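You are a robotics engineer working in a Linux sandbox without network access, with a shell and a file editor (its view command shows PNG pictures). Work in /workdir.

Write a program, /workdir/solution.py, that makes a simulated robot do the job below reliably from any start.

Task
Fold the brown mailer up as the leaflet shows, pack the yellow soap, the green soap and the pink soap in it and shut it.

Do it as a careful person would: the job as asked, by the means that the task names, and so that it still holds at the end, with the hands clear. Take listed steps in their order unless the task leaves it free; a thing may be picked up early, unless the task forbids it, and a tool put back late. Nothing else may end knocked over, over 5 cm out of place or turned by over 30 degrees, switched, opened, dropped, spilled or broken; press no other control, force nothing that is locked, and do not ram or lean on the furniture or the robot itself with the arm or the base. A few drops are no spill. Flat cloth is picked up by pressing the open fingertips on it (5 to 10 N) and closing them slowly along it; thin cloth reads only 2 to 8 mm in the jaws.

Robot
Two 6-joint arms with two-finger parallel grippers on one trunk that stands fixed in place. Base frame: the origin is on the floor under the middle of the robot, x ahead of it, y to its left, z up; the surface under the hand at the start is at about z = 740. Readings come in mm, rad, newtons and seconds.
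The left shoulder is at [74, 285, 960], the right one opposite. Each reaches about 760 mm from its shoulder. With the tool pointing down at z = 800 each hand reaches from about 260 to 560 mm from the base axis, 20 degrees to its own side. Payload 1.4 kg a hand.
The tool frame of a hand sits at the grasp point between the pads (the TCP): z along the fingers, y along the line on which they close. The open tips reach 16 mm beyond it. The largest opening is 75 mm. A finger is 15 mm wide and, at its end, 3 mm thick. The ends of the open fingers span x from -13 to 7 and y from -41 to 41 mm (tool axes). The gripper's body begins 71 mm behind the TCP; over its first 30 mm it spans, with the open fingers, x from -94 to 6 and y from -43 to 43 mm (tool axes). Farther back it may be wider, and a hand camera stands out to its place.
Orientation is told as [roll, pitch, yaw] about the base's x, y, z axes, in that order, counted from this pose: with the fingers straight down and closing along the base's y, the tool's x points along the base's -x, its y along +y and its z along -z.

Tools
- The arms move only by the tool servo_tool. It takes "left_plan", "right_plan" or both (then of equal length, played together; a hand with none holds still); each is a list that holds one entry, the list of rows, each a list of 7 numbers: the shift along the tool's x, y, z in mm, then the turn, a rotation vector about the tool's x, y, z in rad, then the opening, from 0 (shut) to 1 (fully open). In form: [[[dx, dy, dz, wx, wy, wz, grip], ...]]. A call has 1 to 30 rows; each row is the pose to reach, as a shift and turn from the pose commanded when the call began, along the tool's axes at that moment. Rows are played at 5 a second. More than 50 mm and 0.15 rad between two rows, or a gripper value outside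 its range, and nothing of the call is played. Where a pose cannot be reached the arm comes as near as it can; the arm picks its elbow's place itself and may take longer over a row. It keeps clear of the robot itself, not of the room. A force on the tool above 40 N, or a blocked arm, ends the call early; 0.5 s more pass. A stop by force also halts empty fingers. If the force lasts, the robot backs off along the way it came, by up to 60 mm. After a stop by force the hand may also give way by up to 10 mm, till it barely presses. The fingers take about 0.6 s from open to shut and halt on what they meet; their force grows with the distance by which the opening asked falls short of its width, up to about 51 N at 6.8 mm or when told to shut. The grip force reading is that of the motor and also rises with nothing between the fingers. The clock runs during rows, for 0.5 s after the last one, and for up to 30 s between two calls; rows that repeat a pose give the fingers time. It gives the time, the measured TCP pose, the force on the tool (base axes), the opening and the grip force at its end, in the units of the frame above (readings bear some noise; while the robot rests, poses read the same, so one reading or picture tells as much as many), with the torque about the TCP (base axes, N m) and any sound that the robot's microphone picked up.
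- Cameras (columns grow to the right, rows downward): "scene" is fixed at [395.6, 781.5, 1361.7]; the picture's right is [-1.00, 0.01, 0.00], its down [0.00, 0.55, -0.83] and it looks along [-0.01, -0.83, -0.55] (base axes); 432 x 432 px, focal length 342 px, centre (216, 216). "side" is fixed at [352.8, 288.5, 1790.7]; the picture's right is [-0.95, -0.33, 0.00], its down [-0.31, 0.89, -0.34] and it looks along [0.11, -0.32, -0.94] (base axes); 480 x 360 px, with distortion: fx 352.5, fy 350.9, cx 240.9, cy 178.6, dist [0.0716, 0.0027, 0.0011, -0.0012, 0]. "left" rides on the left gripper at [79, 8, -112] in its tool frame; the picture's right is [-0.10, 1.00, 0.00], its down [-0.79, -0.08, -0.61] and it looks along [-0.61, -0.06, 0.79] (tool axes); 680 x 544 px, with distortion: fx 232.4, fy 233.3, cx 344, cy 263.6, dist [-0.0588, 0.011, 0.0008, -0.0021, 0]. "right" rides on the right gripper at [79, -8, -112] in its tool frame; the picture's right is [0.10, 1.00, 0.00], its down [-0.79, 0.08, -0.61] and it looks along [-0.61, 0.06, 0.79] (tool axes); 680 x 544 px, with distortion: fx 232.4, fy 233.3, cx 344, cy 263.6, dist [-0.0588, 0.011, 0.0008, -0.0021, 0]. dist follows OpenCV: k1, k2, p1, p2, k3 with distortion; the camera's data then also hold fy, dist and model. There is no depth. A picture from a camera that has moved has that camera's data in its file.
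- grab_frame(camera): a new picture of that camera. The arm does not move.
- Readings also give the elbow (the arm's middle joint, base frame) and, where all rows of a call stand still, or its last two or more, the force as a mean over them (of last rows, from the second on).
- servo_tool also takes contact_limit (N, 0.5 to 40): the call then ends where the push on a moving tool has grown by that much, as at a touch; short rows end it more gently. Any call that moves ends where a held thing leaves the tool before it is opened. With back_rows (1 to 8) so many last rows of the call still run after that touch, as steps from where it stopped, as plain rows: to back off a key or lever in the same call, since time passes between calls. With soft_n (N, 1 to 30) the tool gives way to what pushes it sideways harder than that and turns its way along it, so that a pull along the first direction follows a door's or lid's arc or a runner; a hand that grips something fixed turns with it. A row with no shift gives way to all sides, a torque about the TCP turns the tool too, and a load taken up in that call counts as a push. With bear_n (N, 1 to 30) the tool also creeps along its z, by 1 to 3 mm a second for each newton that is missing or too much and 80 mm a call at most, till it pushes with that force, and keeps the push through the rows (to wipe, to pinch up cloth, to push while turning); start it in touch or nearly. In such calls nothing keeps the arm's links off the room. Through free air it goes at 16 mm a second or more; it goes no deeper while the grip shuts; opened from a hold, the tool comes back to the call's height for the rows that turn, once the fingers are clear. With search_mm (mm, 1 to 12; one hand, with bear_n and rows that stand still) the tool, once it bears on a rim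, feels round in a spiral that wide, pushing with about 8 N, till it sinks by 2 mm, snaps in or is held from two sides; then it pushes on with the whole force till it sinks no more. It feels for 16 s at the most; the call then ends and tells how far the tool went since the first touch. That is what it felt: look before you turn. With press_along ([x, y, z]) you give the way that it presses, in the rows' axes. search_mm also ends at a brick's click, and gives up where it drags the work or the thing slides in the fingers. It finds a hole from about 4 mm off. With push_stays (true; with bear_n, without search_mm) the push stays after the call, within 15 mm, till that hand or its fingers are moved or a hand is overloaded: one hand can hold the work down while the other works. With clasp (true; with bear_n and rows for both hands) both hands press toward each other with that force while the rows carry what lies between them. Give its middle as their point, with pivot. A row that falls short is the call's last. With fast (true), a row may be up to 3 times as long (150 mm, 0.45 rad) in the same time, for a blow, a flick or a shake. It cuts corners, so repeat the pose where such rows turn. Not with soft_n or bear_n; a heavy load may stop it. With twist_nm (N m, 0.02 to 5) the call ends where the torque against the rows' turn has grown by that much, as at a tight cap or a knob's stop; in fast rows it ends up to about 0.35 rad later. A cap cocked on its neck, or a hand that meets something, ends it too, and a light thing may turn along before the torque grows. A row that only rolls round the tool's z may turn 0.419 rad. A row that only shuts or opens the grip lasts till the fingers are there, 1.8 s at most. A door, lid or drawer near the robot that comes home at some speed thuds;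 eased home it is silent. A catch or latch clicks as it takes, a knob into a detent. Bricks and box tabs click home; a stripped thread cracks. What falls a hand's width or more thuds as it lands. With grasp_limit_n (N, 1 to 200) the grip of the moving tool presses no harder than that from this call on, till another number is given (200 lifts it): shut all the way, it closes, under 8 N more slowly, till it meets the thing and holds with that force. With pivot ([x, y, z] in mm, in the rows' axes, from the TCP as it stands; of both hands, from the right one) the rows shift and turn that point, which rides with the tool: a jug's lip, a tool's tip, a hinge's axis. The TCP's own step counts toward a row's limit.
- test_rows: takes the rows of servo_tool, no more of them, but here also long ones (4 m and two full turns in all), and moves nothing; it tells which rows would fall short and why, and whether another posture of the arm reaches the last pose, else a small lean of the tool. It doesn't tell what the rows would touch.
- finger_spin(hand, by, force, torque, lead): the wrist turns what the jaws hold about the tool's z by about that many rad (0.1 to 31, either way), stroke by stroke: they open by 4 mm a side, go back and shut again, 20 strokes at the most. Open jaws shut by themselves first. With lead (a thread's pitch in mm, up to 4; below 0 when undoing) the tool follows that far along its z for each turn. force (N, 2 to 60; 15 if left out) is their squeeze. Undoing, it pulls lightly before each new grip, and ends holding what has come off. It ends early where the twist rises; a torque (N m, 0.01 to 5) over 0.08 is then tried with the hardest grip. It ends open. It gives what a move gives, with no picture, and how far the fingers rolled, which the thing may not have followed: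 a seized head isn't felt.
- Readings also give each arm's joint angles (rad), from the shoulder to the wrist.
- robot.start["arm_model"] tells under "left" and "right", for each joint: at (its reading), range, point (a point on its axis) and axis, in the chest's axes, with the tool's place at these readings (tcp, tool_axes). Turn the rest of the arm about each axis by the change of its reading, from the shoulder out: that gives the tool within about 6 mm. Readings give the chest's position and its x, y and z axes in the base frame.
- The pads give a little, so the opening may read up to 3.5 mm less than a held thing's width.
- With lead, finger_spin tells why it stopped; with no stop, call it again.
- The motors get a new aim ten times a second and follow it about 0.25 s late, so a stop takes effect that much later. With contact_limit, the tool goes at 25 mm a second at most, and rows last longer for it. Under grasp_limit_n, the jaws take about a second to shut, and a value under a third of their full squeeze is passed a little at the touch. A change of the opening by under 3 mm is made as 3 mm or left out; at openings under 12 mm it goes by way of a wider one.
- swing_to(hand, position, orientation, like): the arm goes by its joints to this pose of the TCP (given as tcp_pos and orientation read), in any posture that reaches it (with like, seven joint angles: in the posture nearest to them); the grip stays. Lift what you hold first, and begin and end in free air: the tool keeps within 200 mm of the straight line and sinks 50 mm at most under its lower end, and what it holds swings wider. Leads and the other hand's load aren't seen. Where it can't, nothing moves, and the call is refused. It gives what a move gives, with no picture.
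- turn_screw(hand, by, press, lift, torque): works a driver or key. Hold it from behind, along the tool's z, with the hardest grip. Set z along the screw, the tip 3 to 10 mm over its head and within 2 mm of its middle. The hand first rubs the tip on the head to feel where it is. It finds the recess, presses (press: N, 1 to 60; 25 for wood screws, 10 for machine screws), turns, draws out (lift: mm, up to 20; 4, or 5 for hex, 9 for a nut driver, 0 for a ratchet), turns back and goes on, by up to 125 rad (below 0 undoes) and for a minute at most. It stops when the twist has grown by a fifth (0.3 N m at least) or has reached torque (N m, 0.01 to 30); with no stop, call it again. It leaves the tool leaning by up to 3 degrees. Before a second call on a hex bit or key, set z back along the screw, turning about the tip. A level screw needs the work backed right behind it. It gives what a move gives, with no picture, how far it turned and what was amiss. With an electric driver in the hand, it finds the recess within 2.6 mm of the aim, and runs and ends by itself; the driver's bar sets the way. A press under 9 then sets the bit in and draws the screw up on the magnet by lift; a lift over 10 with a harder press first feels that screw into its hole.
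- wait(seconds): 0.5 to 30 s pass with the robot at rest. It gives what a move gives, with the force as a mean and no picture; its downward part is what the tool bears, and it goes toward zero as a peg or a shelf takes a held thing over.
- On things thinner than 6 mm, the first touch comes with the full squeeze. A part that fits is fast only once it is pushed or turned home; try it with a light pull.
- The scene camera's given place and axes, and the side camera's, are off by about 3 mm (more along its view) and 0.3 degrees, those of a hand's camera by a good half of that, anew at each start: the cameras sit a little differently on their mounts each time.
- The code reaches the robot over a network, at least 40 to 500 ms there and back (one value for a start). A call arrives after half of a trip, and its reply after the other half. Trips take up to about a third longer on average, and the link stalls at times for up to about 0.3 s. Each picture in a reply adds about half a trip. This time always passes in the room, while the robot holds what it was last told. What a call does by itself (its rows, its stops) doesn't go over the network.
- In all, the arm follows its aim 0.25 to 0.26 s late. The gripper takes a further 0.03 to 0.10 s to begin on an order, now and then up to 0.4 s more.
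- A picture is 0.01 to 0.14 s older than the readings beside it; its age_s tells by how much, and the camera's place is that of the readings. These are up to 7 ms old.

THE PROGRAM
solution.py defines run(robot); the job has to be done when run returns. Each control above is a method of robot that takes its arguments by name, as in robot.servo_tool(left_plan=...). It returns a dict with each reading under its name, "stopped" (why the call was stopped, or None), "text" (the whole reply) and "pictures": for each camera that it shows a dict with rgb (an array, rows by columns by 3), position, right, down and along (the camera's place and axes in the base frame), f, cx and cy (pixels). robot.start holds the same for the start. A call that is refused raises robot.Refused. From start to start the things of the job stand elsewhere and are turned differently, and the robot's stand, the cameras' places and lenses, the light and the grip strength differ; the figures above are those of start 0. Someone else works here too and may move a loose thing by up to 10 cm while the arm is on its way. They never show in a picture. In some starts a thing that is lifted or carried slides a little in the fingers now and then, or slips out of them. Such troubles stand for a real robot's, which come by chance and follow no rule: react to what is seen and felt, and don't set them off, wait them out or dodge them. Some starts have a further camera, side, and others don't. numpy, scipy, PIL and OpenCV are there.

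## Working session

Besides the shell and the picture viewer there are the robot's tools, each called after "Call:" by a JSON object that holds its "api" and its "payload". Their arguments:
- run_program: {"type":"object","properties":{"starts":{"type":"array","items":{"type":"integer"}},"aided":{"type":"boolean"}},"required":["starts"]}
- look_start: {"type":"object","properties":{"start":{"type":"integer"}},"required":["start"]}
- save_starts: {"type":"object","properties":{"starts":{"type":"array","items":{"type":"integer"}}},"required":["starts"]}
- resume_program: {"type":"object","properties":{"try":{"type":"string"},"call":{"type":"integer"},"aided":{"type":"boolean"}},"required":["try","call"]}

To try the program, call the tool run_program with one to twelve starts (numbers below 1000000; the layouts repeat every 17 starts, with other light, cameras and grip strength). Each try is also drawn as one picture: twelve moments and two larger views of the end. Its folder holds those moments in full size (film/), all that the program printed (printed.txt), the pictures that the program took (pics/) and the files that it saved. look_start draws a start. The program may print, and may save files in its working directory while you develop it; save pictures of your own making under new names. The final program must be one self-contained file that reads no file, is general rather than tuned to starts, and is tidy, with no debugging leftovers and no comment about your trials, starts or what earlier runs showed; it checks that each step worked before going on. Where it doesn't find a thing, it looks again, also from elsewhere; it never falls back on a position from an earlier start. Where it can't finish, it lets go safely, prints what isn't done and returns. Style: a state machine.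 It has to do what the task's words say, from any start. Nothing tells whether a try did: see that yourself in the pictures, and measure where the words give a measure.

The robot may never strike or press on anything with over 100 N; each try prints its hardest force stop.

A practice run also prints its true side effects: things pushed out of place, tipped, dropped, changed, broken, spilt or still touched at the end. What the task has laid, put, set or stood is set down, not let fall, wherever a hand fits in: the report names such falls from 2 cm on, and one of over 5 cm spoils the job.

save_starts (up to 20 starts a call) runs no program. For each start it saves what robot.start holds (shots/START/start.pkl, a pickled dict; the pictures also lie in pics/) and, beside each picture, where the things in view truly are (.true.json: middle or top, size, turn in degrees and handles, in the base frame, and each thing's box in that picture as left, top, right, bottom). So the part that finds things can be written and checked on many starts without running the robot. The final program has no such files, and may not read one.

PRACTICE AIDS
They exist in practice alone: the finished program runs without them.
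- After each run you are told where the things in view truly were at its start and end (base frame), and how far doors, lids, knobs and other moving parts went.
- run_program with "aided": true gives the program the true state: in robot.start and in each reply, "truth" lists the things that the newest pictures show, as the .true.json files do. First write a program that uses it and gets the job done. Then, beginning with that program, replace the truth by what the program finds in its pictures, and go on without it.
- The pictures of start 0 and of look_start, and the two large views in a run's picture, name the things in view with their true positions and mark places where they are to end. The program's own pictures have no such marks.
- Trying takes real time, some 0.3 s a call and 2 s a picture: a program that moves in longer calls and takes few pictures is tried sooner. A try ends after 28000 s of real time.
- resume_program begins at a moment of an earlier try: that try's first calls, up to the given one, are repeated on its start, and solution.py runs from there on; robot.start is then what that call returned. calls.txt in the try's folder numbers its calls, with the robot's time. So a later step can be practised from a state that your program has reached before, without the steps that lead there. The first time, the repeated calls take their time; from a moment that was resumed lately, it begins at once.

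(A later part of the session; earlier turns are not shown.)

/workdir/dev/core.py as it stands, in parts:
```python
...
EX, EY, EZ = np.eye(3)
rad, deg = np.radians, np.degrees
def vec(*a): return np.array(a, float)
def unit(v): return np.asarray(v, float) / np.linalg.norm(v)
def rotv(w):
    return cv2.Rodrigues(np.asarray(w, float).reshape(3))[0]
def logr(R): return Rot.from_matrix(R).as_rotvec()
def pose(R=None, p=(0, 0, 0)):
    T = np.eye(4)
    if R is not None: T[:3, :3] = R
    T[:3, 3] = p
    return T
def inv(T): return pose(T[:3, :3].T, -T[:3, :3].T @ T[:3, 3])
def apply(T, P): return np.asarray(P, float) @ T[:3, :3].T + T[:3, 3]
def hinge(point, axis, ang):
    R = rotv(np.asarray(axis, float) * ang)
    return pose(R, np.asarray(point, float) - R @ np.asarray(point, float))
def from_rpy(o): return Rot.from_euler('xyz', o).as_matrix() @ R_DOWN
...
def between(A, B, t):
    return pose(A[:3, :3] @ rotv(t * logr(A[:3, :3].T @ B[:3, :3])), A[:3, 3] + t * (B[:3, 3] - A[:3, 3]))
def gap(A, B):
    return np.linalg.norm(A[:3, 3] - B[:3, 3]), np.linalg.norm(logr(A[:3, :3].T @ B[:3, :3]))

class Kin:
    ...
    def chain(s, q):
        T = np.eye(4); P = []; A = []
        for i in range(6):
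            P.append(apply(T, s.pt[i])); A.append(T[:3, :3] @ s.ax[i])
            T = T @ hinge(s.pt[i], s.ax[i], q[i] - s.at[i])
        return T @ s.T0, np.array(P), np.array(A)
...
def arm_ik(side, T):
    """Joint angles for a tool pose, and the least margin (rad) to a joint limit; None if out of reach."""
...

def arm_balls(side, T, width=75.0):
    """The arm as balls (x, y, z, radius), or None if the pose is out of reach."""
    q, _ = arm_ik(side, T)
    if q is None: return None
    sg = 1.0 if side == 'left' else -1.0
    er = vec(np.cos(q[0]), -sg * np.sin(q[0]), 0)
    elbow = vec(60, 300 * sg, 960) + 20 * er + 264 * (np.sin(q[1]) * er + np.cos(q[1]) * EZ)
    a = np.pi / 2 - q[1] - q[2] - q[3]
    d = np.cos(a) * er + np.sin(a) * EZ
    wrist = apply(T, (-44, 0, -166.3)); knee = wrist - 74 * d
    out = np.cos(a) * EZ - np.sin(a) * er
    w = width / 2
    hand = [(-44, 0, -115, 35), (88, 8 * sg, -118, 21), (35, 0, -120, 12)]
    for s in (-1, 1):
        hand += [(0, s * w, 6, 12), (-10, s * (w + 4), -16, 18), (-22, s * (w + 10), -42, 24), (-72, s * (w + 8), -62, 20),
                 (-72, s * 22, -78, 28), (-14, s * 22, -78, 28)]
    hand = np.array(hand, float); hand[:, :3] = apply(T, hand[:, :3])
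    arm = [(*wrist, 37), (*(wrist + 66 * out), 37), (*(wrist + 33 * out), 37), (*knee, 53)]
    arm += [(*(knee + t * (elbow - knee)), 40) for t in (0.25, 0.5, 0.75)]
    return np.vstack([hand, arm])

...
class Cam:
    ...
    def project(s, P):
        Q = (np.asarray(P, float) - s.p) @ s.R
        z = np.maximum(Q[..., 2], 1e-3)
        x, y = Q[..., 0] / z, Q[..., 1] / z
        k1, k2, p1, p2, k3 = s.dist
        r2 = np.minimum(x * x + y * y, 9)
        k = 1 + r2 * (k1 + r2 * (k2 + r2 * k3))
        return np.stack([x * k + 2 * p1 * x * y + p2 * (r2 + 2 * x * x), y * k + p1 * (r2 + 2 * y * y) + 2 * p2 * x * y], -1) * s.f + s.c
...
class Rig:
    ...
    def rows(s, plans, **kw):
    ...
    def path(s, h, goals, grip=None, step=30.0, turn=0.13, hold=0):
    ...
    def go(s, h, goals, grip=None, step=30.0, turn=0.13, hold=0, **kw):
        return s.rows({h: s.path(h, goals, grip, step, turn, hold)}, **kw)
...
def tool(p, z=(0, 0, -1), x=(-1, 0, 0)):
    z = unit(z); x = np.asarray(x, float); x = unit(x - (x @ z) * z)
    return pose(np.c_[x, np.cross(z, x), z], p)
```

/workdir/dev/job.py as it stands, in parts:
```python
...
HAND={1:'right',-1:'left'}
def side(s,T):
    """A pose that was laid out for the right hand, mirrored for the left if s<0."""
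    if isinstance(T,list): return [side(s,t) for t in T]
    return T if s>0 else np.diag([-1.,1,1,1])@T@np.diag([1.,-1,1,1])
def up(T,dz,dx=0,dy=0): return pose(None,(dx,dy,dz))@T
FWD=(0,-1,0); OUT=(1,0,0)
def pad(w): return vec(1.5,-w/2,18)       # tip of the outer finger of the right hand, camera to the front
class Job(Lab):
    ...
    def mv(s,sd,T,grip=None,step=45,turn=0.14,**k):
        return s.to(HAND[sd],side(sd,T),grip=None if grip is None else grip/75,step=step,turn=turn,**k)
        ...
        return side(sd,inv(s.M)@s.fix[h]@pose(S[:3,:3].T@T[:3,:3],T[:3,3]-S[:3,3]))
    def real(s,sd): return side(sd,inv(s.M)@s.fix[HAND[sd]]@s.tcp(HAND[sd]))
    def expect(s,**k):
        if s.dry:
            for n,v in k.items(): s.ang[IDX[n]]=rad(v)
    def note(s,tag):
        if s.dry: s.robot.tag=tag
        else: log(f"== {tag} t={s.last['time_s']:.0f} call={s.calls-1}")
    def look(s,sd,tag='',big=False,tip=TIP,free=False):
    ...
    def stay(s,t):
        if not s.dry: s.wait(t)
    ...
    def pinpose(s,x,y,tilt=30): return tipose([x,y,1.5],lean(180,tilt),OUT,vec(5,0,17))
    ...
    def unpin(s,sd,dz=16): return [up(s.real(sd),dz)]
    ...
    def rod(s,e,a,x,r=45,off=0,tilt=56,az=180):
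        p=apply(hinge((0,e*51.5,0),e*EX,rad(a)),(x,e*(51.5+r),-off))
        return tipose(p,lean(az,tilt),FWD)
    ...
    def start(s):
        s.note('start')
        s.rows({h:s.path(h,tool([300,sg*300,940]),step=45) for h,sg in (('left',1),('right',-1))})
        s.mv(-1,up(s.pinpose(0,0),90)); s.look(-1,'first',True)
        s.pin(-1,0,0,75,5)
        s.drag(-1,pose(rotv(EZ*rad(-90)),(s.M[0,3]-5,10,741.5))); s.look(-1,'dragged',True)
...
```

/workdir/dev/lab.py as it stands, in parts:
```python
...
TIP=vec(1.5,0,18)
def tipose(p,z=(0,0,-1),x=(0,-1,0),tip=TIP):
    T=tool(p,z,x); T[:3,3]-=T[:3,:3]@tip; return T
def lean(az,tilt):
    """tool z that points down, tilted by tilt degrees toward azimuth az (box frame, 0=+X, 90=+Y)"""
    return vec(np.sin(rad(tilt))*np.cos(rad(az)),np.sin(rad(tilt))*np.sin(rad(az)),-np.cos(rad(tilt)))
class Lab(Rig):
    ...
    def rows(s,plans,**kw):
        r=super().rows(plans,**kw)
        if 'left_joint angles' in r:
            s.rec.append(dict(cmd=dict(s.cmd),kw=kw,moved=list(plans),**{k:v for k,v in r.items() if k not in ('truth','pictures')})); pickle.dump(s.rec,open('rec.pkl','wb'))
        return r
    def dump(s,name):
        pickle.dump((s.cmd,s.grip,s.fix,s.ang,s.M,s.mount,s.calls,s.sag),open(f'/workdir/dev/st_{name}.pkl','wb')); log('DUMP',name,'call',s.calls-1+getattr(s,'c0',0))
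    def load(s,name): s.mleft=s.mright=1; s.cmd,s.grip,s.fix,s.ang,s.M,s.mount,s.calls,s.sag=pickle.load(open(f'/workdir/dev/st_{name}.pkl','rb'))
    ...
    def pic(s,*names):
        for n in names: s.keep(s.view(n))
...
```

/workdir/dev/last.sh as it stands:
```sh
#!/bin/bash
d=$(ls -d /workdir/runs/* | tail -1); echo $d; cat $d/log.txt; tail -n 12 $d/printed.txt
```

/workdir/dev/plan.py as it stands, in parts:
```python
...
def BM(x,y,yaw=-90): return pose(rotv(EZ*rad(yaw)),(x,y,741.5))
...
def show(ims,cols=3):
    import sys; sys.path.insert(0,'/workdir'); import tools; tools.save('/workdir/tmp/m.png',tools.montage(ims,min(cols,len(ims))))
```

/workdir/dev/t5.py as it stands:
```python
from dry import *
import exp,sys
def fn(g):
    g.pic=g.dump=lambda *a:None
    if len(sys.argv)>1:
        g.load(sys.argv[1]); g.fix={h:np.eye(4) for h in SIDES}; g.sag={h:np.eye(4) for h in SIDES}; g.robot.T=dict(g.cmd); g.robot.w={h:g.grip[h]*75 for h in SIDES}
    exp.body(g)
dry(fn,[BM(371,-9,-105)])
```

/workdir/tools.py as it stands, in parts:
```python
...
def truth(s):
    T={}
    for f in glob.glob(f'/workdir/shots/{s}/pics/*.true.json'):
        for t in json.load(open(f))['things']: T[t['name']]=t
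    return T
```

Call:
{"api": "run_program", "payload": {"starts": [0], "aided": true}}

```text
start 0: the program ran to its end; ended at 59 s after 49 calls; force stops 0; side effects: order box front is still touched; picture: runs/030_start0/film.png
truly, at the start (base frame, mm): brown mailer middle [371.0, -9.0, 741.0], turned -105.0 degrees; yellow soap middle [337.0, 270.0, 748.0], turned -115.0 degrees; brown mailer inside top [375.0, -10.0, 743.0], turned -105.0 degrees; green soap middle [333.0, -352.0, 748.0], turned -125.0 degrees; pink soap middle [510.0, -338.0, 748.0], turned -106.0 degrees; brown mailer right inner wall middle [320.0, -201.0, 741.0], turned to -0.0 degrees (shut 90.0, open 0.0); brown mailer right wall top middle [329.0, -168.0, 741.0], turned to -0.0 degrees (shut 90.0, open 0.0); brown mailer right outer wall middle [338.0, -134.0, 741.0], turned to -0.0 degrees (shut 90.0, open 0.0); brown mailer right back ear middle [420.0, -143.0, 741.0], turned to 0.0 degrees (shut 90.0, open 0.0); brown mailer front wall middle [291.0, 12.0, 741.0], turned to 0.0 degrees (shut 90.0, open 0.0); brown mailer right front ear middle [262.0, -102.0, 741.0], turned to -0.0 degrees (shut 90.0, open 0.0); brown mailer left front ear middle [322.0, 126.0, 741.0], turned to -0.0 degrees (shut 90.0, open 0.0); brown mailer right lid wing middle [502.0, -157.0, 741.0], turned to 0.0 degrees (shut 90.0, open 0.0); brown mailer left outer wall middle [404.0, 117.0, 741.0], turned to -0.0 degrees (shut 90.0, open 0.0); brown mailer back wall middle [452.0, -30.0, 741.0], turned to -0.0 degrees (shut 90.0, open 0.0); brown mailer left wall top middle [413.0, 151.0, 741.0], turned to -0.0 degrees (shut 90.0, open 0.0)
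truly, at the end (base frame, mm): brown mailer middle [346.0, 56.0, 742.0], turned -97.0 degrees; yellow soap middle [333.0, 315.0, 748.0], turned -96.0 degrees; brown mailer inside top [350.0, 55.0, 743.0], turned -97.0 degrees; green soap middle [333.0, -352.0, 748.0], turned -125.0 degrees; pink soap middle [510.0, -338.0, 748.0], turned -106.0 degrees; brown mailer front wall middle [264.0, 66.0, 741.0], turned to -0.0 degrees (shut 90.0, open 0.0); brown mailer left front ear middle [280.0, 182.0, 742.0], turned to 0.0 degrees (shut 90.0, open 0.0); brown mailer right front ear middle [251.0, -48.0, 753.0], turned to 31.0 degrees (shut 90.0, open 0.0); brown mailer left outer wall middle [362.0, 185.0, 742.0], turned to 0.0 degrees (shut 90.0, open 0.0); brown mailer right outer wall middle [330.0, -73.0, 742.0], turned to 0.0 degrees (shut 90.0, open 0.0); brown mailer left wall top middle [366.0, 219.0, 742.0], turned to -0.0 degrees (shut 90.0, open 0.0); brown mailer right wall top middle [326.0, -108.0, 742.0], turned to -0.0 degrees (shut 90.0, open 0.0); brown mailer back wall middle [429.0, 46.0, 742.0], turned to -0.0 degrees (shut 90.0, open 0.0); brown mailer left inner wall middle [371.0, 253.0, 742.0], turned to -0.0 degrees (shut 90.0, open 0.0); brown mailer left back ear middle [442.0, 162.0, 742.0], turned to 0.3 degrees (shut 90.0, open 0.0); brown mailer right inner wall middle [322.0, -142.0, 742.0], turned to -0.0 degrees (shut 90.0, open 0.0)
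truly, parts that move: brown mailer right inner wall turns from 90 (shut) to 0 (open) degrees: -0 at the start, -0 to -0 on the way, -0 at the end; brown mailer right wall top turns from 90 (shut) to 0 (open) degrees: -0 at the start, -0 to -0 on the way, -0 at the end; brown mailer right outer wall turns from 90 (shut) to 0 (open) degrees: -0 at the start, -0 to -0 on the way, 0 at the end; brown mailer right back ear turns from 90 (shut) to 0 (open) degrees: 0 at the start, 0 to 43.7 on the way, 18.3 at the end; brown mailer front wall turns from 90 (shut) to 0 (open) degrees: 0 at the start, 0 to 0 on the way, -0 at the end; brown mailer right front ear turns from 90 (shut) to 0 (open) degrees: -0 at the start, -0 to 34.2 on the way, 31 at the end; brown mailer left front ear turns from 90 (shut) to 0 (open) degrees: -0 at the start, -0 to -0 on the way, 0 at the end; brown mailer right lid wing turns from 90 (shut) to 0 (open) degrees: 0 at the start, 0 to 0.2 on the way, 0.2 at the end
```

```bash
cd /workdir; dev/last.sh
```

```text
/workdir/runs/030_start0
  mount left [  75.4    6.6 -109.4] 0.76
v00 first l [18.1  2.  91.3] F [-2.9 -4.6 -0.5] w75 hit0.89 d 1.9 sag [-0.1  1.3 -1.1] box(371,-9,741,-105)
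v01 near l [21.8 -3.3 13.2] F [-0.3  0.   1.2] w75 hit0.93 d 1.8 sag [ 3.5 -2.  -3.7] box(371,-9,741,-105)
v02 pinned l [21.4 -0.5  0.8] F [ 2.7  3.8 10. ] w75 hit0.92 d 2.6 box(371,-9,741,-105)
v03 dragged l [30.9 -2.8  4.4] F [ 1.9  7.2 11.3] w74 hit0.89 d 3.4 box(367,-7,741,-104)
v04 dragged l [ 37.9 -11.9   3.5] F [0.6 5.1 5.6] w75 hit0.80 d 2.0 box(345,2,742,-100)
v05 dragged l [ 43.3 -16.    3.4] F [0.9 6.4 7.7] w75 hit0.77 d 0.8 box(344,2,742,-100)
v06 near l [47.2 84.5 10.2] F [-1.8 -4.2  1.1] w40 hit0.78 d 3.4 sag [-1.8 -4.1  1.6] box(344,2,742,-100)
v07 pinned l [39.9 85.4  3.8] F [-2.2  3.3 14.8] w39 hit0.80 d 3.3 box(344,2,742,-100)
== bearR t=18 call=17
  mount right [  81.9   -7.2 -114.8] 0.66
v08 first r [141.8  72.9  74. ] F [ 0.9 -3.6  1.1] w75 hit0.91 d 1.9 sag [ 5.2  4.5 -0.2] box(344,2,742,-100)
v09 pry r [148.5  76.8  17.7] F [ 0.4 -0.1  1.1] w30 hit0.91 d 1.1 sag [ 5.1  4.4 -2.1] box(344,2,742,-100)
v10 50 r [134.   77.3  24.7] F [6.6 1.5 1.3] w31 hit0.89 d 3.8 box(344,2,742,-100) bearR=34
v11 130 r [128.4  77.3  30.5] F [18.1  0.9 14.1] w32 hit0.92 d 3.2 box(344,3,742,-100) bearR=43
v12 170 r [141.3  64.8   2.3] F [13.7 -4.8  3.3] w31 hit0.89 d 3.1 box(345,42,742,-98) bearR=3
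v13 off r [93.9 80.8 56.2] F [ 2.3  2.6 -3.5] w30 hit0.92 d 1.6 sag [-1.4  8.8  7.2] box(346,56,742,-97) bearR=18
v14 near l [ 28.9 -93.6  17.2] F [-0.1  2.  -0.8] w40 hit0.76 d 12.1 sag [ 6.2 -2.4  3.7] box(346,56,742,-97) bearR=18
v15 pinned l [ 40.  -80.5   3.1] F [-6.4 -1.2 27.1] w40 hit0.80 d 2.3 box(346,56,742,-97) bearR=18
== fearR t=40 call=35
v16 pry r [144.4 -78.4  23. ] F [ 0.2 -0.4  1.5] w30 hit0.81 d 2.9 sag [ 3.4  4.3 -1.3] box(346,56,742,-97) bearR=18
v17 50 r [133.6 -78.4  24.8] F [ 5.8  1.6 -1.5] w31 hit0.81 d 3.0 box(346,56,742,-97) fearR=34 bearR=18
v18 130 r [133.4 -78.4  24.2] F [18.5  2.5  9.5] w32 hit0.82 d 2.9 box(346,56,742,-97) fearR=34 bearR=18
v19 170 r [140.5 -78.2   7.7] F [24.5  5.2 18.8] w32 hit0.83 d 1.5 box(346,56,742,-97) fearR=13 bearR=18
v20 off r [ 72.5 -75.8  59.6] F [-1.9 -0.1 -0.5] w30 hit0.66 d 6.6 sag [-0.3  7.1  4.3] box(346,56,742,-97) fearR=31
DUMP a call 48
```

```bash
cd /workdir/dev; cat > t8.py <<'E'
from plan import *
import sys,glob; sys.path.insert(0,'..'); import tools
st=tools.start(0); K={h:Kin(st['arm_model'][h]) for h in SIDES}
rec=pickle.load(open(glob.glob('../runs/030*/rec.pkl')[0],'rb'))
np.set_printoptions(precision=2,suppress=True,linewidth=200)
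print(list(rec[0]))
for h in SIDES:
    D=[];TAU=[]
    for r in rec:
        if h not in r['moved'] or r['kw'].get('bear_n') or r['stopped']: continue
        q=np.array(r[h+'_joint angles'])[Kin.USED]; Tm=pose(from_rpy(r[h+'_orientation']),r[h+'_tcp_pos'])
        Tt,P,A=K[h].chain(q); J=np.vstack([np.cross(A,Tt[:3,3]-P).T,A.T])
        e=np.r_[r['cmd'][h][:3,3]-Tm[:3,3],logr(r['cmd'][h][:3,:3]@Tm[:3,:3].T)]
        dq=np.linalg.solve(J,e); tau=-J.T@np.r_[r[h+'_wrist_force'],np.array(r[h+'_ft_torque'])*1000]/1000
        D.append(dq); TAU.append(tau); print(h[0],deg(dq),tau,np.array(r[h+'_wrist_force']))
    D=np.array(D);TAU=np.array(TAU)
    for j in range(6):
        a=np.polyfit(D[:,j],TAU[:,j],1); print(h,j,'k',a.round(2),'res',np.std(TAU[:,j]-np.polyval(a,D[:,j])).round(2))
E
python3 t8.py
```

```text
['cmd', 'kw', 'moved', 'stopped', 'text', 'time_s', 'left_tcp_pos', 'left_orientation', 'left_wrist_force', 'left_ft_torque', 'left_gripper_width', 'left_grip_force', 'left_joint angles', 'left_elbow', 'right_tcp_pos', 'right_orientation', 'right_wrist_force', 'right_ft_torque', 'right_gripper_width', 'right_grip_force', 'right_joint angles', 'right_elbow', "left joints allow a turn about the tool's z of", "right joints allow a turn about the tool's z of", 'chest position', 'chest axes']
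l [-0.39  0.1   0.22 -0.58 -0.68 -1.76] [ 0.    0.51  0.5  -0.1  -0.01 -0.06] [ 0.1 -0.2  2.4]
l [ 0.05  0.5  -0.51  0.89  0.16 -1.54] [ 0.19 -0.76 -1.7  -1.27 -0.02 -0.21] [-3.7  4.  -0.5]
l [ 0.02  0.26  0.36 -1.78  0.6   0.79] [ 0.09  0.4   0.13 -0.13 -0.03  0.03] [0.1 0.3 1.2]
l [-0.09  0.79 -0.05 -1.38  0.31  1.  ] [-0.27  4.61  3.25  0.47 -0.1   0.19] [ 3.  -3.6 10. ]
l [-0.08  0.07 -0.3   0.55 -1.96 -1.95] [-0.02 -0.42 -1.48 -1.06  0.01 -0.21] [-3.8  2.5  1.1]
l [ 0.19  0.51  0.3   1.88  0.24 -0.82] [1.53 6.61 4.18 0.79 0.2  0.01] [ 3.6  1.6 14.8]
l [ 0.1  -1.01  0.26 -1.41  0.87  1.13] [ 0.33  0.13  0.61  0.39 -0.18  0.12] [ 2.  -0.1 -0.8]
l [ 0.17  0.17  0.57 -0.44  1.96 -0.16] [ 1.04  5.68  2.38 -0.33  0.55 -0.13] [-0.4  6.5 27.1]
left 0 k [130.13   0.37] res 0.41
left 1 k [131.52   1.7 ] res 2.57
left 2 k [200.34   0.61] res 1.59
left 3 k [-6.69 -0.19] res 0.66
left 4 k [5.19 0.04] res 0.19
left 5 k [5.46 0.01] res 0.08
r [ 0.13  0.07 -0.22 -0.25  0.12 -0.38] [ 0.02  0.07  0.81  0.61  0.03 -0.05] [2.8 0.1 0.3]
r [ 0.06  0.58 -0.83 -0.5  -0.5   1.41] [-0.48 -0.12 -1.09 -0.92  0.13  0.06] [-3.7 -0.3  1.1]
r [ 0.05  0.44 -0.15 -1.56 -0.68  0.64] [ 0.08  0.28  0.03 -0.15 -0.05  0.03] [-0.2 -0.4  1.1]
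r [ 0.59  0.63 -0.3  -2.78 -3.37  2.36] [ 1.99  2.24 -0.5  -1.59 -0.77  0.39] [-2.8 -7.6  9.7]
r [ 0.39 -0.31 -0.4  -1.98 -4.07  1.92] [ 2.27  0.06 -0.6  -0.58 -1.12  0.38] [ 0.3 -6.8  1.3]
r [  0.94   0.27  -0.49  -7.48 -11.     3.68] [ 5.66  3.34 -1.12 -3.01 -2.57  0.8 ] [ -2.3 -18.   14.1]
r [ 0.59 -0.28 -0.91 -7.56 -8.15  2.42] [ 2.78 -1.41 -4.15 -3.24 -1.52  0.66] [ -6.7 -12.9   3.3]
r [ 0.11 -0.64 -0.06 -0.42 -2.62  0.06] [ 1.63 -1.44 -0.65  0.12 -0.65  0.02] [ 2.3 -2.6 -3.5]
r [-0.03 -0.32  0.19 -1.25 -0.49  0.59] [ 0.3  -0.12  0.23  0.23 -0.25  0.05] [ 1.5  0.  -0.8]
r [-0.04  0.21  0.28 -1.92 -0.42  0.39] [-0.11  0.32  0.06 -0.12  0.11  0.04] [-0.4 -0.2  1.5]
r [ 0.41  0.73 -0.62 -3.59 -2.4   1.97] [ 1.72  2.9  -0.44 -1.7  -0.6   0.39] [ 0.2 -9.2 15.2]
r [ 0.29 -0.43 -0.57 -2.82 -2.59  1.83] [ 1.36 -1.09 -1.74 -0.86 -0.91  0.3 ] [ 0.9 -6.  -1.5]
r [ 0.44 -0.28 -1.49 -8.97 -8.59  3.3 ] [ 3.62  0.23 -4.14 -3.75 -2.06  0.84] [  0.2 -18.7   9.5]
r [  0.78  -0.89  -1.8  -12.4  -11.98   3.46] [ 5.49  2.29 -4.31 -4.87 -2.52  0.99] [  2.2 -25.   18.8]
r [-0.06 -0.19 -0.3  -0.58 -1.8   0.79] [-0.41  0.02  0.43  0.33  0.09 -0.02] [ 0.1  1.9 -0.5]
right 0 k [336.16  -0.1 ] res 0.71
right 1 k [76.01  0.54] res 1.31
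right 2 k [149.01   0.18] res 0.82
right 3 k [25.21  0.29] res 0.41
right 4 k [12.99  0.04] res 0.21
right 5 k [15.  -0.1] res 0.11
```

```bash
cd /workdir/dev; python3 - <<'E'
s=open('core.py').read()
a=s.index("def arm_balls"); b=s.index("    w = width / 2")
s=s[:a]+'''def arm_points(side, T):
    """Shoulder, elbow, knee and wrist, and the six joint axes; None if the pose is out of reach."""
    q, _ = arm_ik(side, T)
    if q is None: return None
    sg = 1.0 if side == 'left' else -1.0
    er = vec(np.cos(q[0]), -sg * np.sin(q[0]), 0)
    shoulder = vec(60, 300 * sg, 960) + 20 * er
    elbow = shoulder + 264 * (np.sin(q[1]) * er + np.cos(q[1]) * EZ)
    a = np.pi / 2 - q[1] - q[2] - q[3]
    wrist = apply(T, (-44, 0, -166.3)); knee = wrist - 74 * (np.cos(a) * er + np.sin(a) * EZ)
    et = np.cross(EZ, er)
    return np.array([shoulder - 20 * er, shoulder, elbow, knee, wrist, wrist]), np.array([EZ, et, et, et, np.cos(a) * EZ - np.sin(a) * er, T[:3, 2]])

STIFF = vec(300, 200, 170, 24, 13, 14) * 1000   # N mm a rad, of the six joints

def leaning(side, T, force, point):
    """The pose to command so that the tool stays at T while it pushes with that force at that point of itself."""
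    joints = arm_points(side, T)
    if joints is None: return T
    P, A = joints
    turn = np.cross(A, apply(T, point) - P) @ force / STIFF
    for p, a, t in zip(P[::-1], A[::-1], turn[::-1]): T = hinge(p, a, t) @ T
    return T

def arm_balls(side, T, width=75.0):
    """The arm as balls (x, y, z, radius), or None if the pose is out of reach."""
    joints = arm_points(side, T)
    if joints is None: return None
    sg = 1.0 if side == 'left' else -1.0
    (_, _, elbow, knee, wrist, _), out = joints[0], joints[1][4]
'''+s[b:]
open('core.py','w').write(s)
s=open('job.py').read()
s=s.replace("    def real(s,sd)","""    def push(s,sd,T,F,tip=TIP):
        \"\"\"Laid-out pose -> the pose to ask for so that the tool pushes with F there.\"\"\"
        m=vec(sd,1,1)
        return side(sd,inv(s.M)@leaning(HAND[sd],s.M@side(sd,T),s.M[:3,:3]@(m*F),vec(1,sd,1)*tip))
    def real(s,sd)""")
open('job.py','w').write(s)
E
cat > t7.py <<'E'
from plan import *
from job import *
g=Job.__new__(Job); g.M=BM(345,0,-98)
for sd,T,F,tip in ((-1,g.pinpose(45,80,30),(0,0,-20),TIP),(1,tipose([140,76,0],lean(180,10),FWD,pad(30)),(-6,0,-3),pad(30)),(1,tipose([140,76,0],lean(180,10),FWD,pad(30)),(-18.5,-2.5,-9.5),pad(30)),(1,g.rod(1,0,100),(0,0,3),TIP)):
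    P=g.push(sd,T,vec(*F),tip); print(apply(P,tip)-apply(T,tip),deg(gap(P,T)[1]))
E
python3 t7.py
```

```text
[ 23.3 -21.6 -28.5] 7.189058415882344
[-17.4   1.1   2. ] 4.230212221381433
[-51.1  -7.5   8.8] 13.199939347987748
[-3.5 -0.   8. ] 2.0273012422677685
```

```bash
cd /workdir/dev; sed -i "s/STIFF = vec(300, 200, 170, 24, 13, 14)/STIFF = vec(330, 600, 400, 25, 13, 14)/" core.py; python3 t7.py
cat > exp.py <<'E'
from job import *
def pin(s,sd,x,y,w,tilt=30,lift=True,n=20):
    T=s.pinpose(x,y,tilt)
    s.mv(sd,(s.unpin(sd,22) if lift else [])+[up(T,12)],grip=w); s.look(sd,'near',True,free=True)
    s.mv(sd,[up(T,0),between(up(T,-n/2),s.push(sd,T,vec(0,0,-n)),.5)],step=9); s.look(sd,'pinned')
def ear(s,sd,e,first=False):
    y=e*76; name=('bear' if e>0 else 'fear')+'R'; s.note(name); tip=pad(30)
    P=lambda x,z,F=(0,0,0): s.push(sd,tipose([x,y,z],lean(180,10),FWD,tip),vec(*F),tip)
    s.mv(sd,P(150,70),grip=75 if first else 30)
    if first: s.look(sd,'first',True,free=True)
    s.mv(sd,P(149,16),grip=30); s.look(sd,'pry',tip=tip,free=True)
    s.mv(sd,[P(148,3),P(148,-1,(0,0,-4)),P(143,-1,(-6,0,-4))],step=7)
    c,n=lambda a:np.cos(rad(a)),lambda a:np.sin(rad(a))
    s.mv(sd,[P(95+48*c(a),48*n(a)-2,(-6+3*n(a),0,1.5*c(a))) for a in np.arange(6,61,6)],step=8); s.look(sd,'60',tip=tip)
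    E=lambda a,l,f: P(95+l*c(a)+1.5*n(a),l*n(a)-1.5*c(a),(-f*n(a),0,f*c(a)))
    s.mv(sd,[E(70,40,2),E(85,36,2.5),E(100,36,2.5),E(115,36,3),E(130,36,3)],step=12); s.look(sd,'130',tip=tip)
    s.mv(sd,[E(a,36,4) for a in (145,160,170)],step=12); s.look(sd,'170',tip=tip)
    s.stay(4); s.mv(sd,[P(62,30),P(75,65)]); s.expect(**{name:95}); s.look(sd,'off',tip=tip,free=True)
def body(s):
    s.rows({h:s.path(h,tool([300,sg*300,940]),step=45) for h,sg in (('left',1),('right',-1))})
    V=lambda z: tipose([20,0,1.5+z],x=OUT)
    s.mv(-1,V(90)); s.look(-1,'first',True,free=True)
    s.mv(-1,V(10),grip=75); s.look(-1,'near',free=True)
    s.mv(-1,V(-4),step=9); s.look(-1,'pinned')
    goal=pose(rotv(EZ*rad(-90)),(350,10,741.5))
    for i in range(2):
        h='left'; D=inv(s.fix[h])@goal@inv(s.M)@s.fix[h]; D[2,3]=0
        s.go(h,D@s.cmd[h],step=15,turn=.07); s.look(-1,'dragged',True)
        if s.dry: s.M=goal
    pin(s,-1,45,80,40); ear(s,1,1,True)
    pin(s,-1,45,-80,40); ear(s,1,-1); s.dump('a'); s.pic('scene')
def run(robot):
    s=Job(robot); body(s)
E
python3 t5.py
```

```text
[ 18.1  -8.7 -12.9] 5.2613818442631635
[-16.8   0.5   2.2] 4.19394749698321
[-50.3  -7.4  10.8] 13.21780179850504
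[-3.2 -1.3  6.5] 2.0255728296601716
time 40.2 calls 24
```

Call:
{"api": "run_program", "payload": {"starts": [0], "aided": true}}

```text
start 0: the program ran to its end; ended at 57 s after 47 calls; force stops 0; side effects: order box front is still touched; picture: runs/031_start0/film.png
truly, at the start (base frame, mm): brown mailer middle [371.0, -9.0, 741.0], turned -105.0 degrees; yellow soap middle [337.0, 270.0, 748.0], turned -115.0 degrees; brown mailer inside top [375.0, -10.0, 743.0], turned -105.0 degrees; green soap middle [333.0, -352.0, 748.0], turned -125.0 degrees; pink soap middle [510.0, -338.0, 748.0], turned -106.0 degrees; brown mailer right inner wall middle [320.0, -201.0, 741.0], turned to -0.0 degrees (shut 90.0, open 0.0); brown mailer right wall top middle [329.0, -168.0, 741.0], turned to -0.0 degrees (shut 90.0, open 0.0); brown mailer right outer wall middle [338.0, -134.0, 741.0], turned to -0.0 degrees (shut 90.0, open 0.0); brown mailer right back ear middle [420.0, -143.0, 741.0], turned to 0.0 degrees (shut 90.0, open 0.0); brown mailer front wall middle [291.0, 12.0, 741.0], turned to 0.0 degrees (shut 90.0, open 0.0); brown mailer right front ear middle [262.0, -102.0, 741.0], turned to -0.0 degrees (shut 90.0, open 0.0); brown mailer left front ear middle [322.0, 126.0, 741.0], turned to -0.0 degrees (shut 90.0, open 0.0); brown mailer right lid wing middle [502.0, -157.0, 741.0], turned to 0.0 degrees (shut 90.0, open 0.0); brown mailer left outer wall middle [404.0, 117.0, 741.0], turned to -0.0 degrees (shut 90.0, open 0.0); brown mailer back wall middle [452.0, -30.0, 741.0], turned to -0.0 degrees (shut 90.0, open 0.0); brown mailer left wall top middle [413.0, 151.0, 741.0], turned to -0.0 degrees (shut 90.0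, open 0.0)
truly, at the end (base frame, mm): brown mailer middle [350.0, 4.0, 742.0], turned -100.0 degrees; yellow soap middle [337.0, 270.0, 748.0], turned -115.0 degrees; brown mailer inside top [354.0, 4.0, 743.0], turned -100.0 degrees; green soap middle [333.0, -352.0, 748.0], turned -125.0 degrees; pink soap middle [510.0, -338.0, 748.0], turned -106.0 degrees; brown mailer front wall middle [268.0, 18.0, 741.0], turned to -0.0 degrees (shut 90.0, open 0.0); brown mailer left front ear middle [289.0, 134.0, 742.0], turned to 0.1 degrees (shut 90.0, open 0.0); brown mailer right front ear middle [250.0, -96.0, 751.0], turned to 24.5 degrees (shut 90.0, open 0.0); brown mailer left outer wall middle [372.0, 132.0, 742.0], turned to 0.0 degrees (shut 90.0, open 0.0); brown mailer right outer wall middle [328.0, -124.0, 742.0], turned to 0.2 degrees (shut 90.0, open 0.0); brown mailer left wall top middle [377.0, 167.0, 742.0], turned to -0.0 degrees (shut 90.0, open 0.0); brown mailer right wall top middle [322.0, -158.0, 742.0], turned to -0.0 degrees (shut 90.0, open 0.0); brown mailer right back ear middle [415.0, -99.0, 764.0], turned to 100.2 degrees (shut 90.0, open 0.0); brown mailer back wall middle [432.0, -10.0, 742.0], turned to 0.0 degrees (shut 90.0, open 0.0); brown mailer left inner wall middle [383.0, 200.0, 742.0], turned to -0.0 degrees (shut 90.0, open 0.0); brown mailer right inner wall middle [317.0, -192.0, 742.0], turned to -0.0 degrees (shut 90.0, open 0.0)
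truly, parts that move: brown mailer right inner wall turns from 90 (shut) to 0 (open) degrees: -0 at the start, -0 to -0 on the way, -0 at the end; brown mailer right wall top turns from 90 (shut) to 0 (open) degrees: -0 at the start, -0 to -0 on the way, -0 at the end; brown mailer right outer wall turns from 90 (shut) to 0 (open) degrees: -0 at the start, -0 to 0.2 on the way, 0.2 at the end; brown mailer right back ear turns from 90 (shut) to 0 (open) degrees: 0 at the start, 0 to 171.7 on the way, 100.2 at the end; brown mailer front wall turns from 90 (shut) to 0 (open) degrees: 0 at the start, 0 to 0.1 on the way, -0 at the end; brown mailer right front ear turns from 90 (shut) to 0 (open) degrees: -0 at the start, -0 to 53.5 on the way, 24.5 at the end; brown mailer left front ear turns from 90 (shut) to 0 (open) degrees: -0 at the start, -0 to 0.1 on the way, 0.1 at the end; brown mailer right lid wing turns from 90 (shut) to 0 (open) degrees: 0 at the start, 0 to 0 on the way, 0 at the end
```

```bash
cd /workdir; dev/last.sh
```

```text
/workdir/runs/031_start0
  mount left [  75.4    6.6 -109.4] 0.76
v00 first l [18.5  2.3 91. ] F [-3.  -4.4 -0.5] w75 hit0.89 d 2.1 sag [-0.3  1.1 -0.9] box(371,-9,741,-105)
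v01 near l [21.4 -2.7 13.7] F [-0.2  0.1  1.2] w75 hit0.93 d 1.8 sag [ 2.7 -1.6 -4.1] box(371,-9,741,-105)
v02 pinned l [22.  -1.   0.8] F [ 1.4  2.8 10.1] w75 hit0.91 d 3.0 box(371,-9,741,-105)
v03 dragged l [31.6 -3.   5.2] F [ 1.6  7.9 14.9] w74 hit0.92 d 4.1 box(371,-9,741,-105)
v04 dragged l [37.3 -8.   5.9] F [ 0.8  7.3 14.9] w74 hit0.79 d 1.2 box(351,-1,741,-99)
v05 near l [45.6 85.6 10.3] F [-1.1 -3.5  1.4] w40 hit0.79 d 5.0 sag [-2.9 -4.  -0.3] box(349,0,742,-98)
v06 pinned l [40.2 82.6  3. ] F [-1.8  1.1 14. ] w40 hit0.80 d 2.1 box(349,0,742,-98)
== bearR t=16 call=15
  mount right [  81.9   -7.2 -114.7] 0.66
v07 first r [140.2  74.6  74.2] F [ 2.3 -3.3  0.7] w75 hit0.92 d 2.6 sag [ 3.9  3.9 -0.2] box(349,0,742,-98)
v08 pry r [146.7  75.1  17.3] F [-0.2  0.4  1.1] w30 hit0.92 d 1.4 sag [ 4.8  2.9 -1.6] box(349,0,742,-98)
v09 60 r [122.8  78.2  37.4] F [4.3 1.8 2. ] w31 hit0.88 d 4.1 box(349,0,742,-98) bearR=54
v10 130 r [63.4 76.5 30.4] F [ 3.2 -4.2  2.7] w30 hit0.89 d 2.4 box(349,0,742,-98) bearR=137
v11 170 r [54.7 77.8  6.8] F [ 3.2 -5.   2.5] w30 hit0.88 d 1.0 box(349,0,742,-98) bearR=171
v12 off r [68.2 81.3 60.3] F [-1.1  2.3 -0.9] w30 hit0.86 d 2.4 sag [-3.3 -3.5  2.2] box(349,0,742,-98) bearR=102
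v13 near l [ 30.4 -91.2  14.7] F [1.4 1.4 0. ] w40 hit0.73 d 10.3 sag [ 6.1 -3.9  2.1] box(349,0,742,-98) bearR=100
v14 pinned l [ 41.8 -80.1   2.8] F [-4.4 -4.7 20.1] w41 hit0.77 d 3.0 box(349,0,742,-98) bearR=100
== fearR t=39 call=33
v15 pry r [158.5 -78.2  17.5] F [0.4 0.4 1.5] w30 hit0.82 d 6.8 sag [ 5.6  3.6 -2.3] box(349,0,742,-98) bearR=100
v16 60 r [122.3 -75.4  37. ] F [5.3 0.9 1.4] w31 hit0.82 d 3.3 box(349,0,742,-98) fearR=54 bearR=100
v17 130 r [131.5 -75.4  26.8] F [18.8  3.4 10.7] w32 hit0.82 d 3.2 box(349,0,742,-98) fearR=37 bearR=100
v18 170 r [140.8 -81.1   7. ] F [22.   0.8 13.5] w32 hit0.84 d 1.9 box(350,4,742,-100) fearR=10 bearR=100
v19 off r [ 71.8 -70.7  60.3] F [-0.7  0.5 -1.2] w30 hit0.71 d 4.5 sag [-1.3  4.9  3.8] box(350,4,742,-100) fearR=24 bearR=100
DUMP a call 46
```

```bash
cd /workdir/dev; python3 - <<'E'
s=open('exp.py').read()
a=s.index("def body")
open('ops.py','w').write(s[:a].replace("from job import *","from job import *\nc,n=lambda a:np.cos(rad(a)),lambda a:np.sin(rad(a))").replace("    c,n=lambda a:np.cos(rad(a)),lambda a:np.sin(rad(a))\n","").replace("n=20):","f=20):").replace("up(T,-n/2),s.push(sd,T,vec(0,0,-n))","up(T,-f/2),s.push(sd,T,vec(0,0,-f))").replace("48*n(a)-2,(-6+3*n(a),0,1.5*c(a))) for a in np.arange(6,61,6)]","48*n(a)-2+a/30,(-6+3*n(a),0,1.5*c(a))) for a in np.arange(6,73,6)]").replace("[E(70,40,2),E(85,36,2.5)","[E(76,41,2),E(85,36,2.5)"))
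E
cat > exp.py <<'E'
from ops import *
def body(s):
    tip=TIP; P=lambda x,z,F=(0,0,0): s.push(1,tipose([x,-76,z],lean(180,25),FWD),vec(*F))
    s.mv(1,[P(110,65),P(155,40),P(155,10)],grip=0); s.look(1,'closed',free=True)
    E=lambda a,l,f: P(95+l*c(a)+4*n(a),l*n(a)-3*c(a),(-f*n(a),0,f*c(a)))
    s.mv(1,[P(135,9),E(35,34,1),E(55,33,2),E(75,34,2),E(100,36,2.5),E(130,36,3),E(150,36,4),E(168,36,4)],step=12); s.look(1,'170'); s.stay(3)
    s.mv(1,[P(62,30),P(75,70)]); s.expect(fearR=100); s.look(1,'off',free=True)
    pin(s,-1,10,0,60,35); s.note('back')
    def G(a,tilt,F=0,rad_=0,l=42,r=40,x=95):
        B=hinge((0,51.5,0),EX,rad(a)); p=apply(B,(x,51.5+r,l)); u=unit(p-(x,51.5,0)); t=np.cross(EX,u)
        return s.push(1,tipose(p,lean(90,tilt),FWD,vec(1.5,0,11)),F*t-rad_*u,vec(1.5,0,11))
    s.mv(1,[G(0,0,l=75,x=86)],grip=30); s.look(1,'above',free=True)
    s.mv(1,[G(0,0,x=88),G(0,0,x=94)],step=12); s.mv(1,G(0,0,x=94),grip=0,grasp_limit_n=7); s.look(1,'grip'); s.dump('b')
    for A in ([8,16,24],[32,40,48],[56,64,72],[80,88,95]):
        s.mv(1,[G(a,min(32,a*.7),(7+.43*a)*.1+1,2) for a in A],step=15); s.expect(back=A[-1]); s.look(1,f'a{A[-1]}')
    s.stay(5); s.pic('scene')
    s.mv(1,s.real(1),grip=25); s.expect(back=55); s.mv(1,up(s.real(1),35,0,-20)); s.look(1,'free',free=True); s.pic('scene'); s.dump('c')
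def run(robot):
    s=Job(robot); s.load('a'); body(s)
E
python3 t5.py a
```

```text
1  r plate:[-15]
2  r plate:[-13]
3  r plate:[1]
13 back r lid:-5 wingR:-6
14 back r plate:[4]
time 20.4 calls 14
```

Call:
{"api": "resume_program", "payload": {"try": "runs/031_start0", "call": 46, "aided": true}}

```text
start 0: the program ran to its end; ended at 92 s after 30 calls; force stops 0; side effects: order box is still touched; picture: runs/032_start0/film.png
truly, at the start (base frame, mm): brown mailer middle [371.0, -9.0, 741.0], turned -105.0 degrees; yellow soap middle [337.0, 270.0, 748.0], turned -115.0 degrees; brown mailer inside top [375.0, -10.0, 743.0], turned -105.0 degrees; green soap middle [333.0, -352.0, 748.0], turned -125.0 degrees; pink soap middle [510.0, -338.0, 748.0], turned -106.0 degrees; brown mailer right inner wall middle [320.0, -201.0, 741.0], turned to -0.0 degrees (shut 90.0, open 0.0); brown mailer right wall top middle [329.0, -168.0, 741.0], turned to -0.0 degrees (shut 90.0, open 0.0); brown mailer right outer wall middle [338.0, -134.0, 741.0], turned to -0.0 degrees (shut 90.0, open 0.0); brown mailer right back ear middle [420.0, -143.0, 741.0], turned to 0.0 degrees (shut 90.0, open 0.0); brown mailer front wall middle [291.0, 12.0, 741.0], turned to 0.0 degrees (shut 90.0, open 0.0); brown mailer right front ear middle [262.0, -102.0, 741.0], turned to -0.0 degrees (shut 90.0, open 0.0); brown mailer left front ear middle [322.0, 126.0, 741.0], turned to -0.0 degrees (shut 90.0, open 0.0); brown mailer right lid wing middle [502.0, -157.0, 741.0], turned to 0.0 degrees (shut 90.0, open 0.0); brown mailer left outer wall middle [404.0, 117.0, 741.0], turned to -0.0 degrees (shut 90.0, open 0.0); brown mailer back wall middle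 [452.0, -30.0, 741.0], turned to -0.0 degrees (shut 90.0, open 0.0); brown mailer left wall top middle [413.0, 151.0, 741.0], turned to -0.0 degrees (shut 90.0, open 0.0)
truly, at the end (base frame, mm): brown mailer middle [329.0, 6.0, 741.0], turned -112.0 degrees; yellow soap middle [337.0, 272.0, 748.0], turned -112.0 degrees; brown mailer inside top [333.0, 4.0, 743.0], turned -112.0 degrees; green soap middle [333.0, -352.0, 748.0], turned -125.0 degrees; pink soap middle [510.0, -338.0, 748.0], turned -106.0 degrees; brown mailer back wall middle [404.0, -25.0, 753.0], turned to 20.9 degrees (shut 90.0, open 0.0); brown mailer right outer wall middle [279.0, -114.0, 742.0], turned to 0.0 degrees (shut 90.0, open 0.0); brown mailer front wall middle [252.0, 37.0, 742.0], turned to 0.0 degrees (shut 90.0, open 0.0); brown mailer right wall top middle [266.0, -146.0, 742.0], turned to -0.0 degrees (shut 90.0, open 0.0); brown mailer right back ear middle [358.0, -111.0, 773.0], turned to 85.6 degrees (shut 90.0, open 0.0); brown mailer right front ear middle [210.0, -69.0, 753.0], turned to 29.6 degrees (shut 90.0, open 0.0); brown mailer right inner wall middle [253.0, -178.0, 742.0], turned to -0.0 degrees (shut 90.0, open 0.0); brown mailer left outer wall middle [379.0, 126.0, 742.0], turned to 0.0 degrees (shut 90.0, open 0.0); brown mailer left back ear middle [447.0, 84.0, 752.0], turned to 0.0 degrees (shut 90.0, open 0.0); brown mailer left front ear middle [299.0, 146.0, 742.0], turned to 0.1 degrees (shut 90.0, open 0.0); brown mailer left wall top middle [392.0, 158.0, 742.0], turned to 0.0 degrees (shut 90.0, open 0.0)
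truly, parts that move: brown mailer right inner wall turns from 90 (shut) to 0 (open) degrees: -0 at the start, -0 to -0 on the way, -0 at the end; brown mailer right wall top turns from 90 (shut) to 0 (open) degrees: -0 at the start, -0 to -0 on the way, -0 at the end; brown mailer right outer wall turns from 90 (shut) to 0 (open) degrees: -0 at the start, -0 to 0.2 on the way, 0 at the end; brown mailer right back ear turns from 90 (shut) to 0 (open) degrees: 0 at the start, 0 to 171.7 on the way, 85.6 at the end; brown mailer front wall turns from 90 (shut) to 0 (open) degrees: 0 at the start, 0 to 0.1 on the way, 0 at the end; brown mailer right front ear turns from 90 (shut) to 0 (open) degrees: -0 at the start, -0 to 53.5 on the way, 29.6 at the end; brown mailer left front ear turns from 90 (shut) to 0 (open) degrees: -0 at the start, -0 to 0.1 on the way, 0.1 at the end; brown mailer right lid wing turns from 90 (shut) to 0 (open) degrees: 0 at the start, 0 to 0 on the way, 0 at the end
```

```bash
cd /workdir; dev/last.sh
```

```text
/workdir/runs/032_start0
v00 closed r [152.4 -79.2  14.2] F [ 0.6 -0.3  1. ] w0 hit0.77 d 4.4 sag [ 4.7  2.7 -2.6] box(350,4,742,-100) fearR=24 bearR=100
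   > right hand out of reach, approached as far as the arm can: row 1 (row 1: the arm would meet the robot's body; short by 9.0 mm and 0.017 rad)
v01 170 r [150.8 -76.1  13.9] F [0.4 0.4 2. ] w0 hit0.78 d 1.9 box(350,4,742,-100) fearR=24 bearR=100
v02 off r [ 83.1 -70.1  66.4] F [-0.4  0.  -1. ] w0 hit0.74 d 3.6 sag [0.1 6.2 3.8] box(350,9,742,-101) fearR=30 bearR=100
v03 near l [11.2 17.3 14.5] F [-1.  -1.5  1. ] w60 hit0.77 d 7.7 sag [-5.4  0.1 -1.1] box(348,9,742,-101) fearR=30 bearR=100
v04 pinned l [8.4 1.1 3.7] F [-4.2 -0.5 20.2] w60 hit0.74 d 3.4 box(348,9,741,-101) fearR=30 bearR=100
== back t=68 call=57
v05 above r [67.  93.8 75.5] F [ 2.  -2.3  0.2] w30 hit0.88 d 3.6 sag [ -8.3 -10.2  -3. ] box(348,9,741,-101) fearR=30 bearR=100
v06 grip r [94.5 86.4 33.4] F [ 0.6 -1.6  0.5] w3 hit0.89 d 7.0 box(348,8,741,-101) bearR=90
DUMP b call 62
v07 a24 r [95.2 75.8 41.7] F [-4.2  4.4 -4.5] w4 hit0.91 d 3.9 box(341,4,741,-105) back=15 bearR=90
v08 a48 r [96.6 61.5 47.6] F [-2.9  5.4 -3.7] w4 hit0.81 d 2.4 box(331,4,741,-111) back=32 bearR=88
   > right hand out of reach, approached as far as the arm can: row 4 (row 4: the arm would meet the robot's body; short by 3.0 mm and 0.0 rad)
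v09 a72 r [97.4 36.6 47.5] F [-1.5  3.8  1.8] w3 hit0.75 d 3.7 box(329,6,741,-112) back=54 fearR=30 bearR=87
   > right hand out of reach, approached as far as the arm can: row 1 (row 1: the arm would meet the robot's body; short by 10.0 mm and 0.035 rad)
v10 a95 r [98.  36.1 47.6] F [-2.5  4.5  1.6] w3 hit0.75 d 0.4 box(329,6,741,-112) back=54 fearR=30 bearR=86
   > right hand out of reach, approached as far as the arm can: row 1 (row 1: the arm would meet the robot's body; short by 13.0 mm and 0.07 rad)
v12 free r [120.1  -4.3  71.2] F [ 0.3  0.7 -1.2] w25 hit0.78 d 5.8 sag [-5.3 -5.8  3. ] box(329,6,741,-112) back=21 fearR=30 bearR=86
DUMP c call 76
```

```bash
cd /workdir/dev; cat > t7.py <<'E'
from plan import *
import sys; sys.path.insert(0,'..'); import tools
ims=[]
for s in range(17):
    T=tools.truth(s); m=T['brown mailer']; M=BM(*m['centre'][:2],m['yaw']); P=apply(M,RIM_P)
    print(s,m['centre'][:2],m['yaw'],'far',P[:,0].max().round(),[ (n[0],T[n]['centre'][:2]) for n in T if n.endswith('soap') and 'goal' not in n])
    st=tools.start(s); name='side' if 'side' in st['pictures'] else 'scene'; c=Cam(st['pictures'][name])
    g=np.stack(np.meshgrid(np.arange(500,-500,-4.),np.arange(900,100,-4.)),-1); W=np.dstack([g[...,1],g[...,0],np.full(g.shape[:2],740.)])
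    uv=c.project(W).astype(np.float32); im=cv2.remap(c.rgb,uv[...,0],uv[...,1],cv2.INTER_LINEAR)
    for x in (600,700): im[(900-x)//4,::3]=(255,0,0)
    cv2.putText(im,str(s),(3,14),0,.5,(255,255,0),1); ims.append(im)
show(ims,6)
E
python3 t7.py
```

```text
0 [371.0, -9.0] -105.0 far 651.0 [('y', [337.0, 270.0]), ('g', [333.0, -352.0]), ('p', [510.0, -338.0])]
1 [419.0, 148.0] -117.0 far 692.0 [('y', [396.0, 376.0]), ('g', [367.0, -260.0]), ('p', [479.0, -274.0])]
2 [351.0, 33.0] -31.0 far 572.0 [('y', [360.0, 331.0]), ('g', [288.0, -320.0]), ('p', [408.0, -302.0])]
3 [288.0, -18.0] -116.0 far 562.0 [('y', [309.0, 285.0]), ('g', [285.0, -373.0]), ('p', [374.0, -386.0])]
4 [277.0, -58.0] -83.0 far 555.0 [('y', [287.0, 269.0]), ('g', [298.0, -376.0]), ('p', [384.0, -331.0])]
5 [263.0, -22.0] -121.0 far 531.0 [('y', [278.0, 307.0]), ('g', [280.0, -385.0]), ('p', [427.0, -366.0])]
6 [323.0, 9.0] -113.0 far 599.0 [('y', [280.0, 376.0]), ('g', [330.0, -333.0]), ('p', [418.0, -302.0])]
7 [463.0, 63.0] -137.0 far 700.0 [('y', [442.0, 397.0]), ('g', [432.0, -247.0]), ('p', [572.0, -284.0])]
8 [333.0, 6.0] -102.0 far 613.0 [('y', [281.0, 279.0]), ('g', [352.0, -381.0]), ('p', [444.0, -380.0])]
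9 [350.0, 106.0] -87.0 far 626.0 [('y', [371.0, 388.0]), ('g', [365.0, -268.0]), ('p', [486.0, -237.0])]
10 [354.0, 63.0] -87.0 far 630.0 [('y', [370.0, 353.0]), ('g', [343.0, -305.0]), ('p', [484.0, -317.0])]
11 [416.0, 53.0] -83.0 far 694.0 [('y', [408.0, 406.0]), ('g', [389.0, -246.0]), ('p', [575.0, -272.0])]
12 [425.0, 59.0] -103.0 far 705.0 [('y', [376.0, 366.0]), ('g', [355.0, -225.0]), ('p', [457.0, -294.0])]
13 [349.0, -48.0] -104.0 far 629.0 [('y', [343.0, 339.0]), ('g', [291.0, -331.0]), ('p', [447.0, -318.0])]
14 [309.0, 85.0] -119.0 far 580.0 [('y', [285.0, 348.0]), ('g', [315.0, -334.0]), ('p', [459.0, -285.0])]
15 [445.0, 104.0] -92.0 far 720.0 [('y', [416.0, 378.0]), ('g', [445.0, -236.0]), ('p', [555.0, -274.0])]
16 [359.0, -43.0] -123.0 far 624.0 [('y', [337.0, 229.0]), ('g', [363.0, -437.0]), ('p', [514.0, -383.0])]
```

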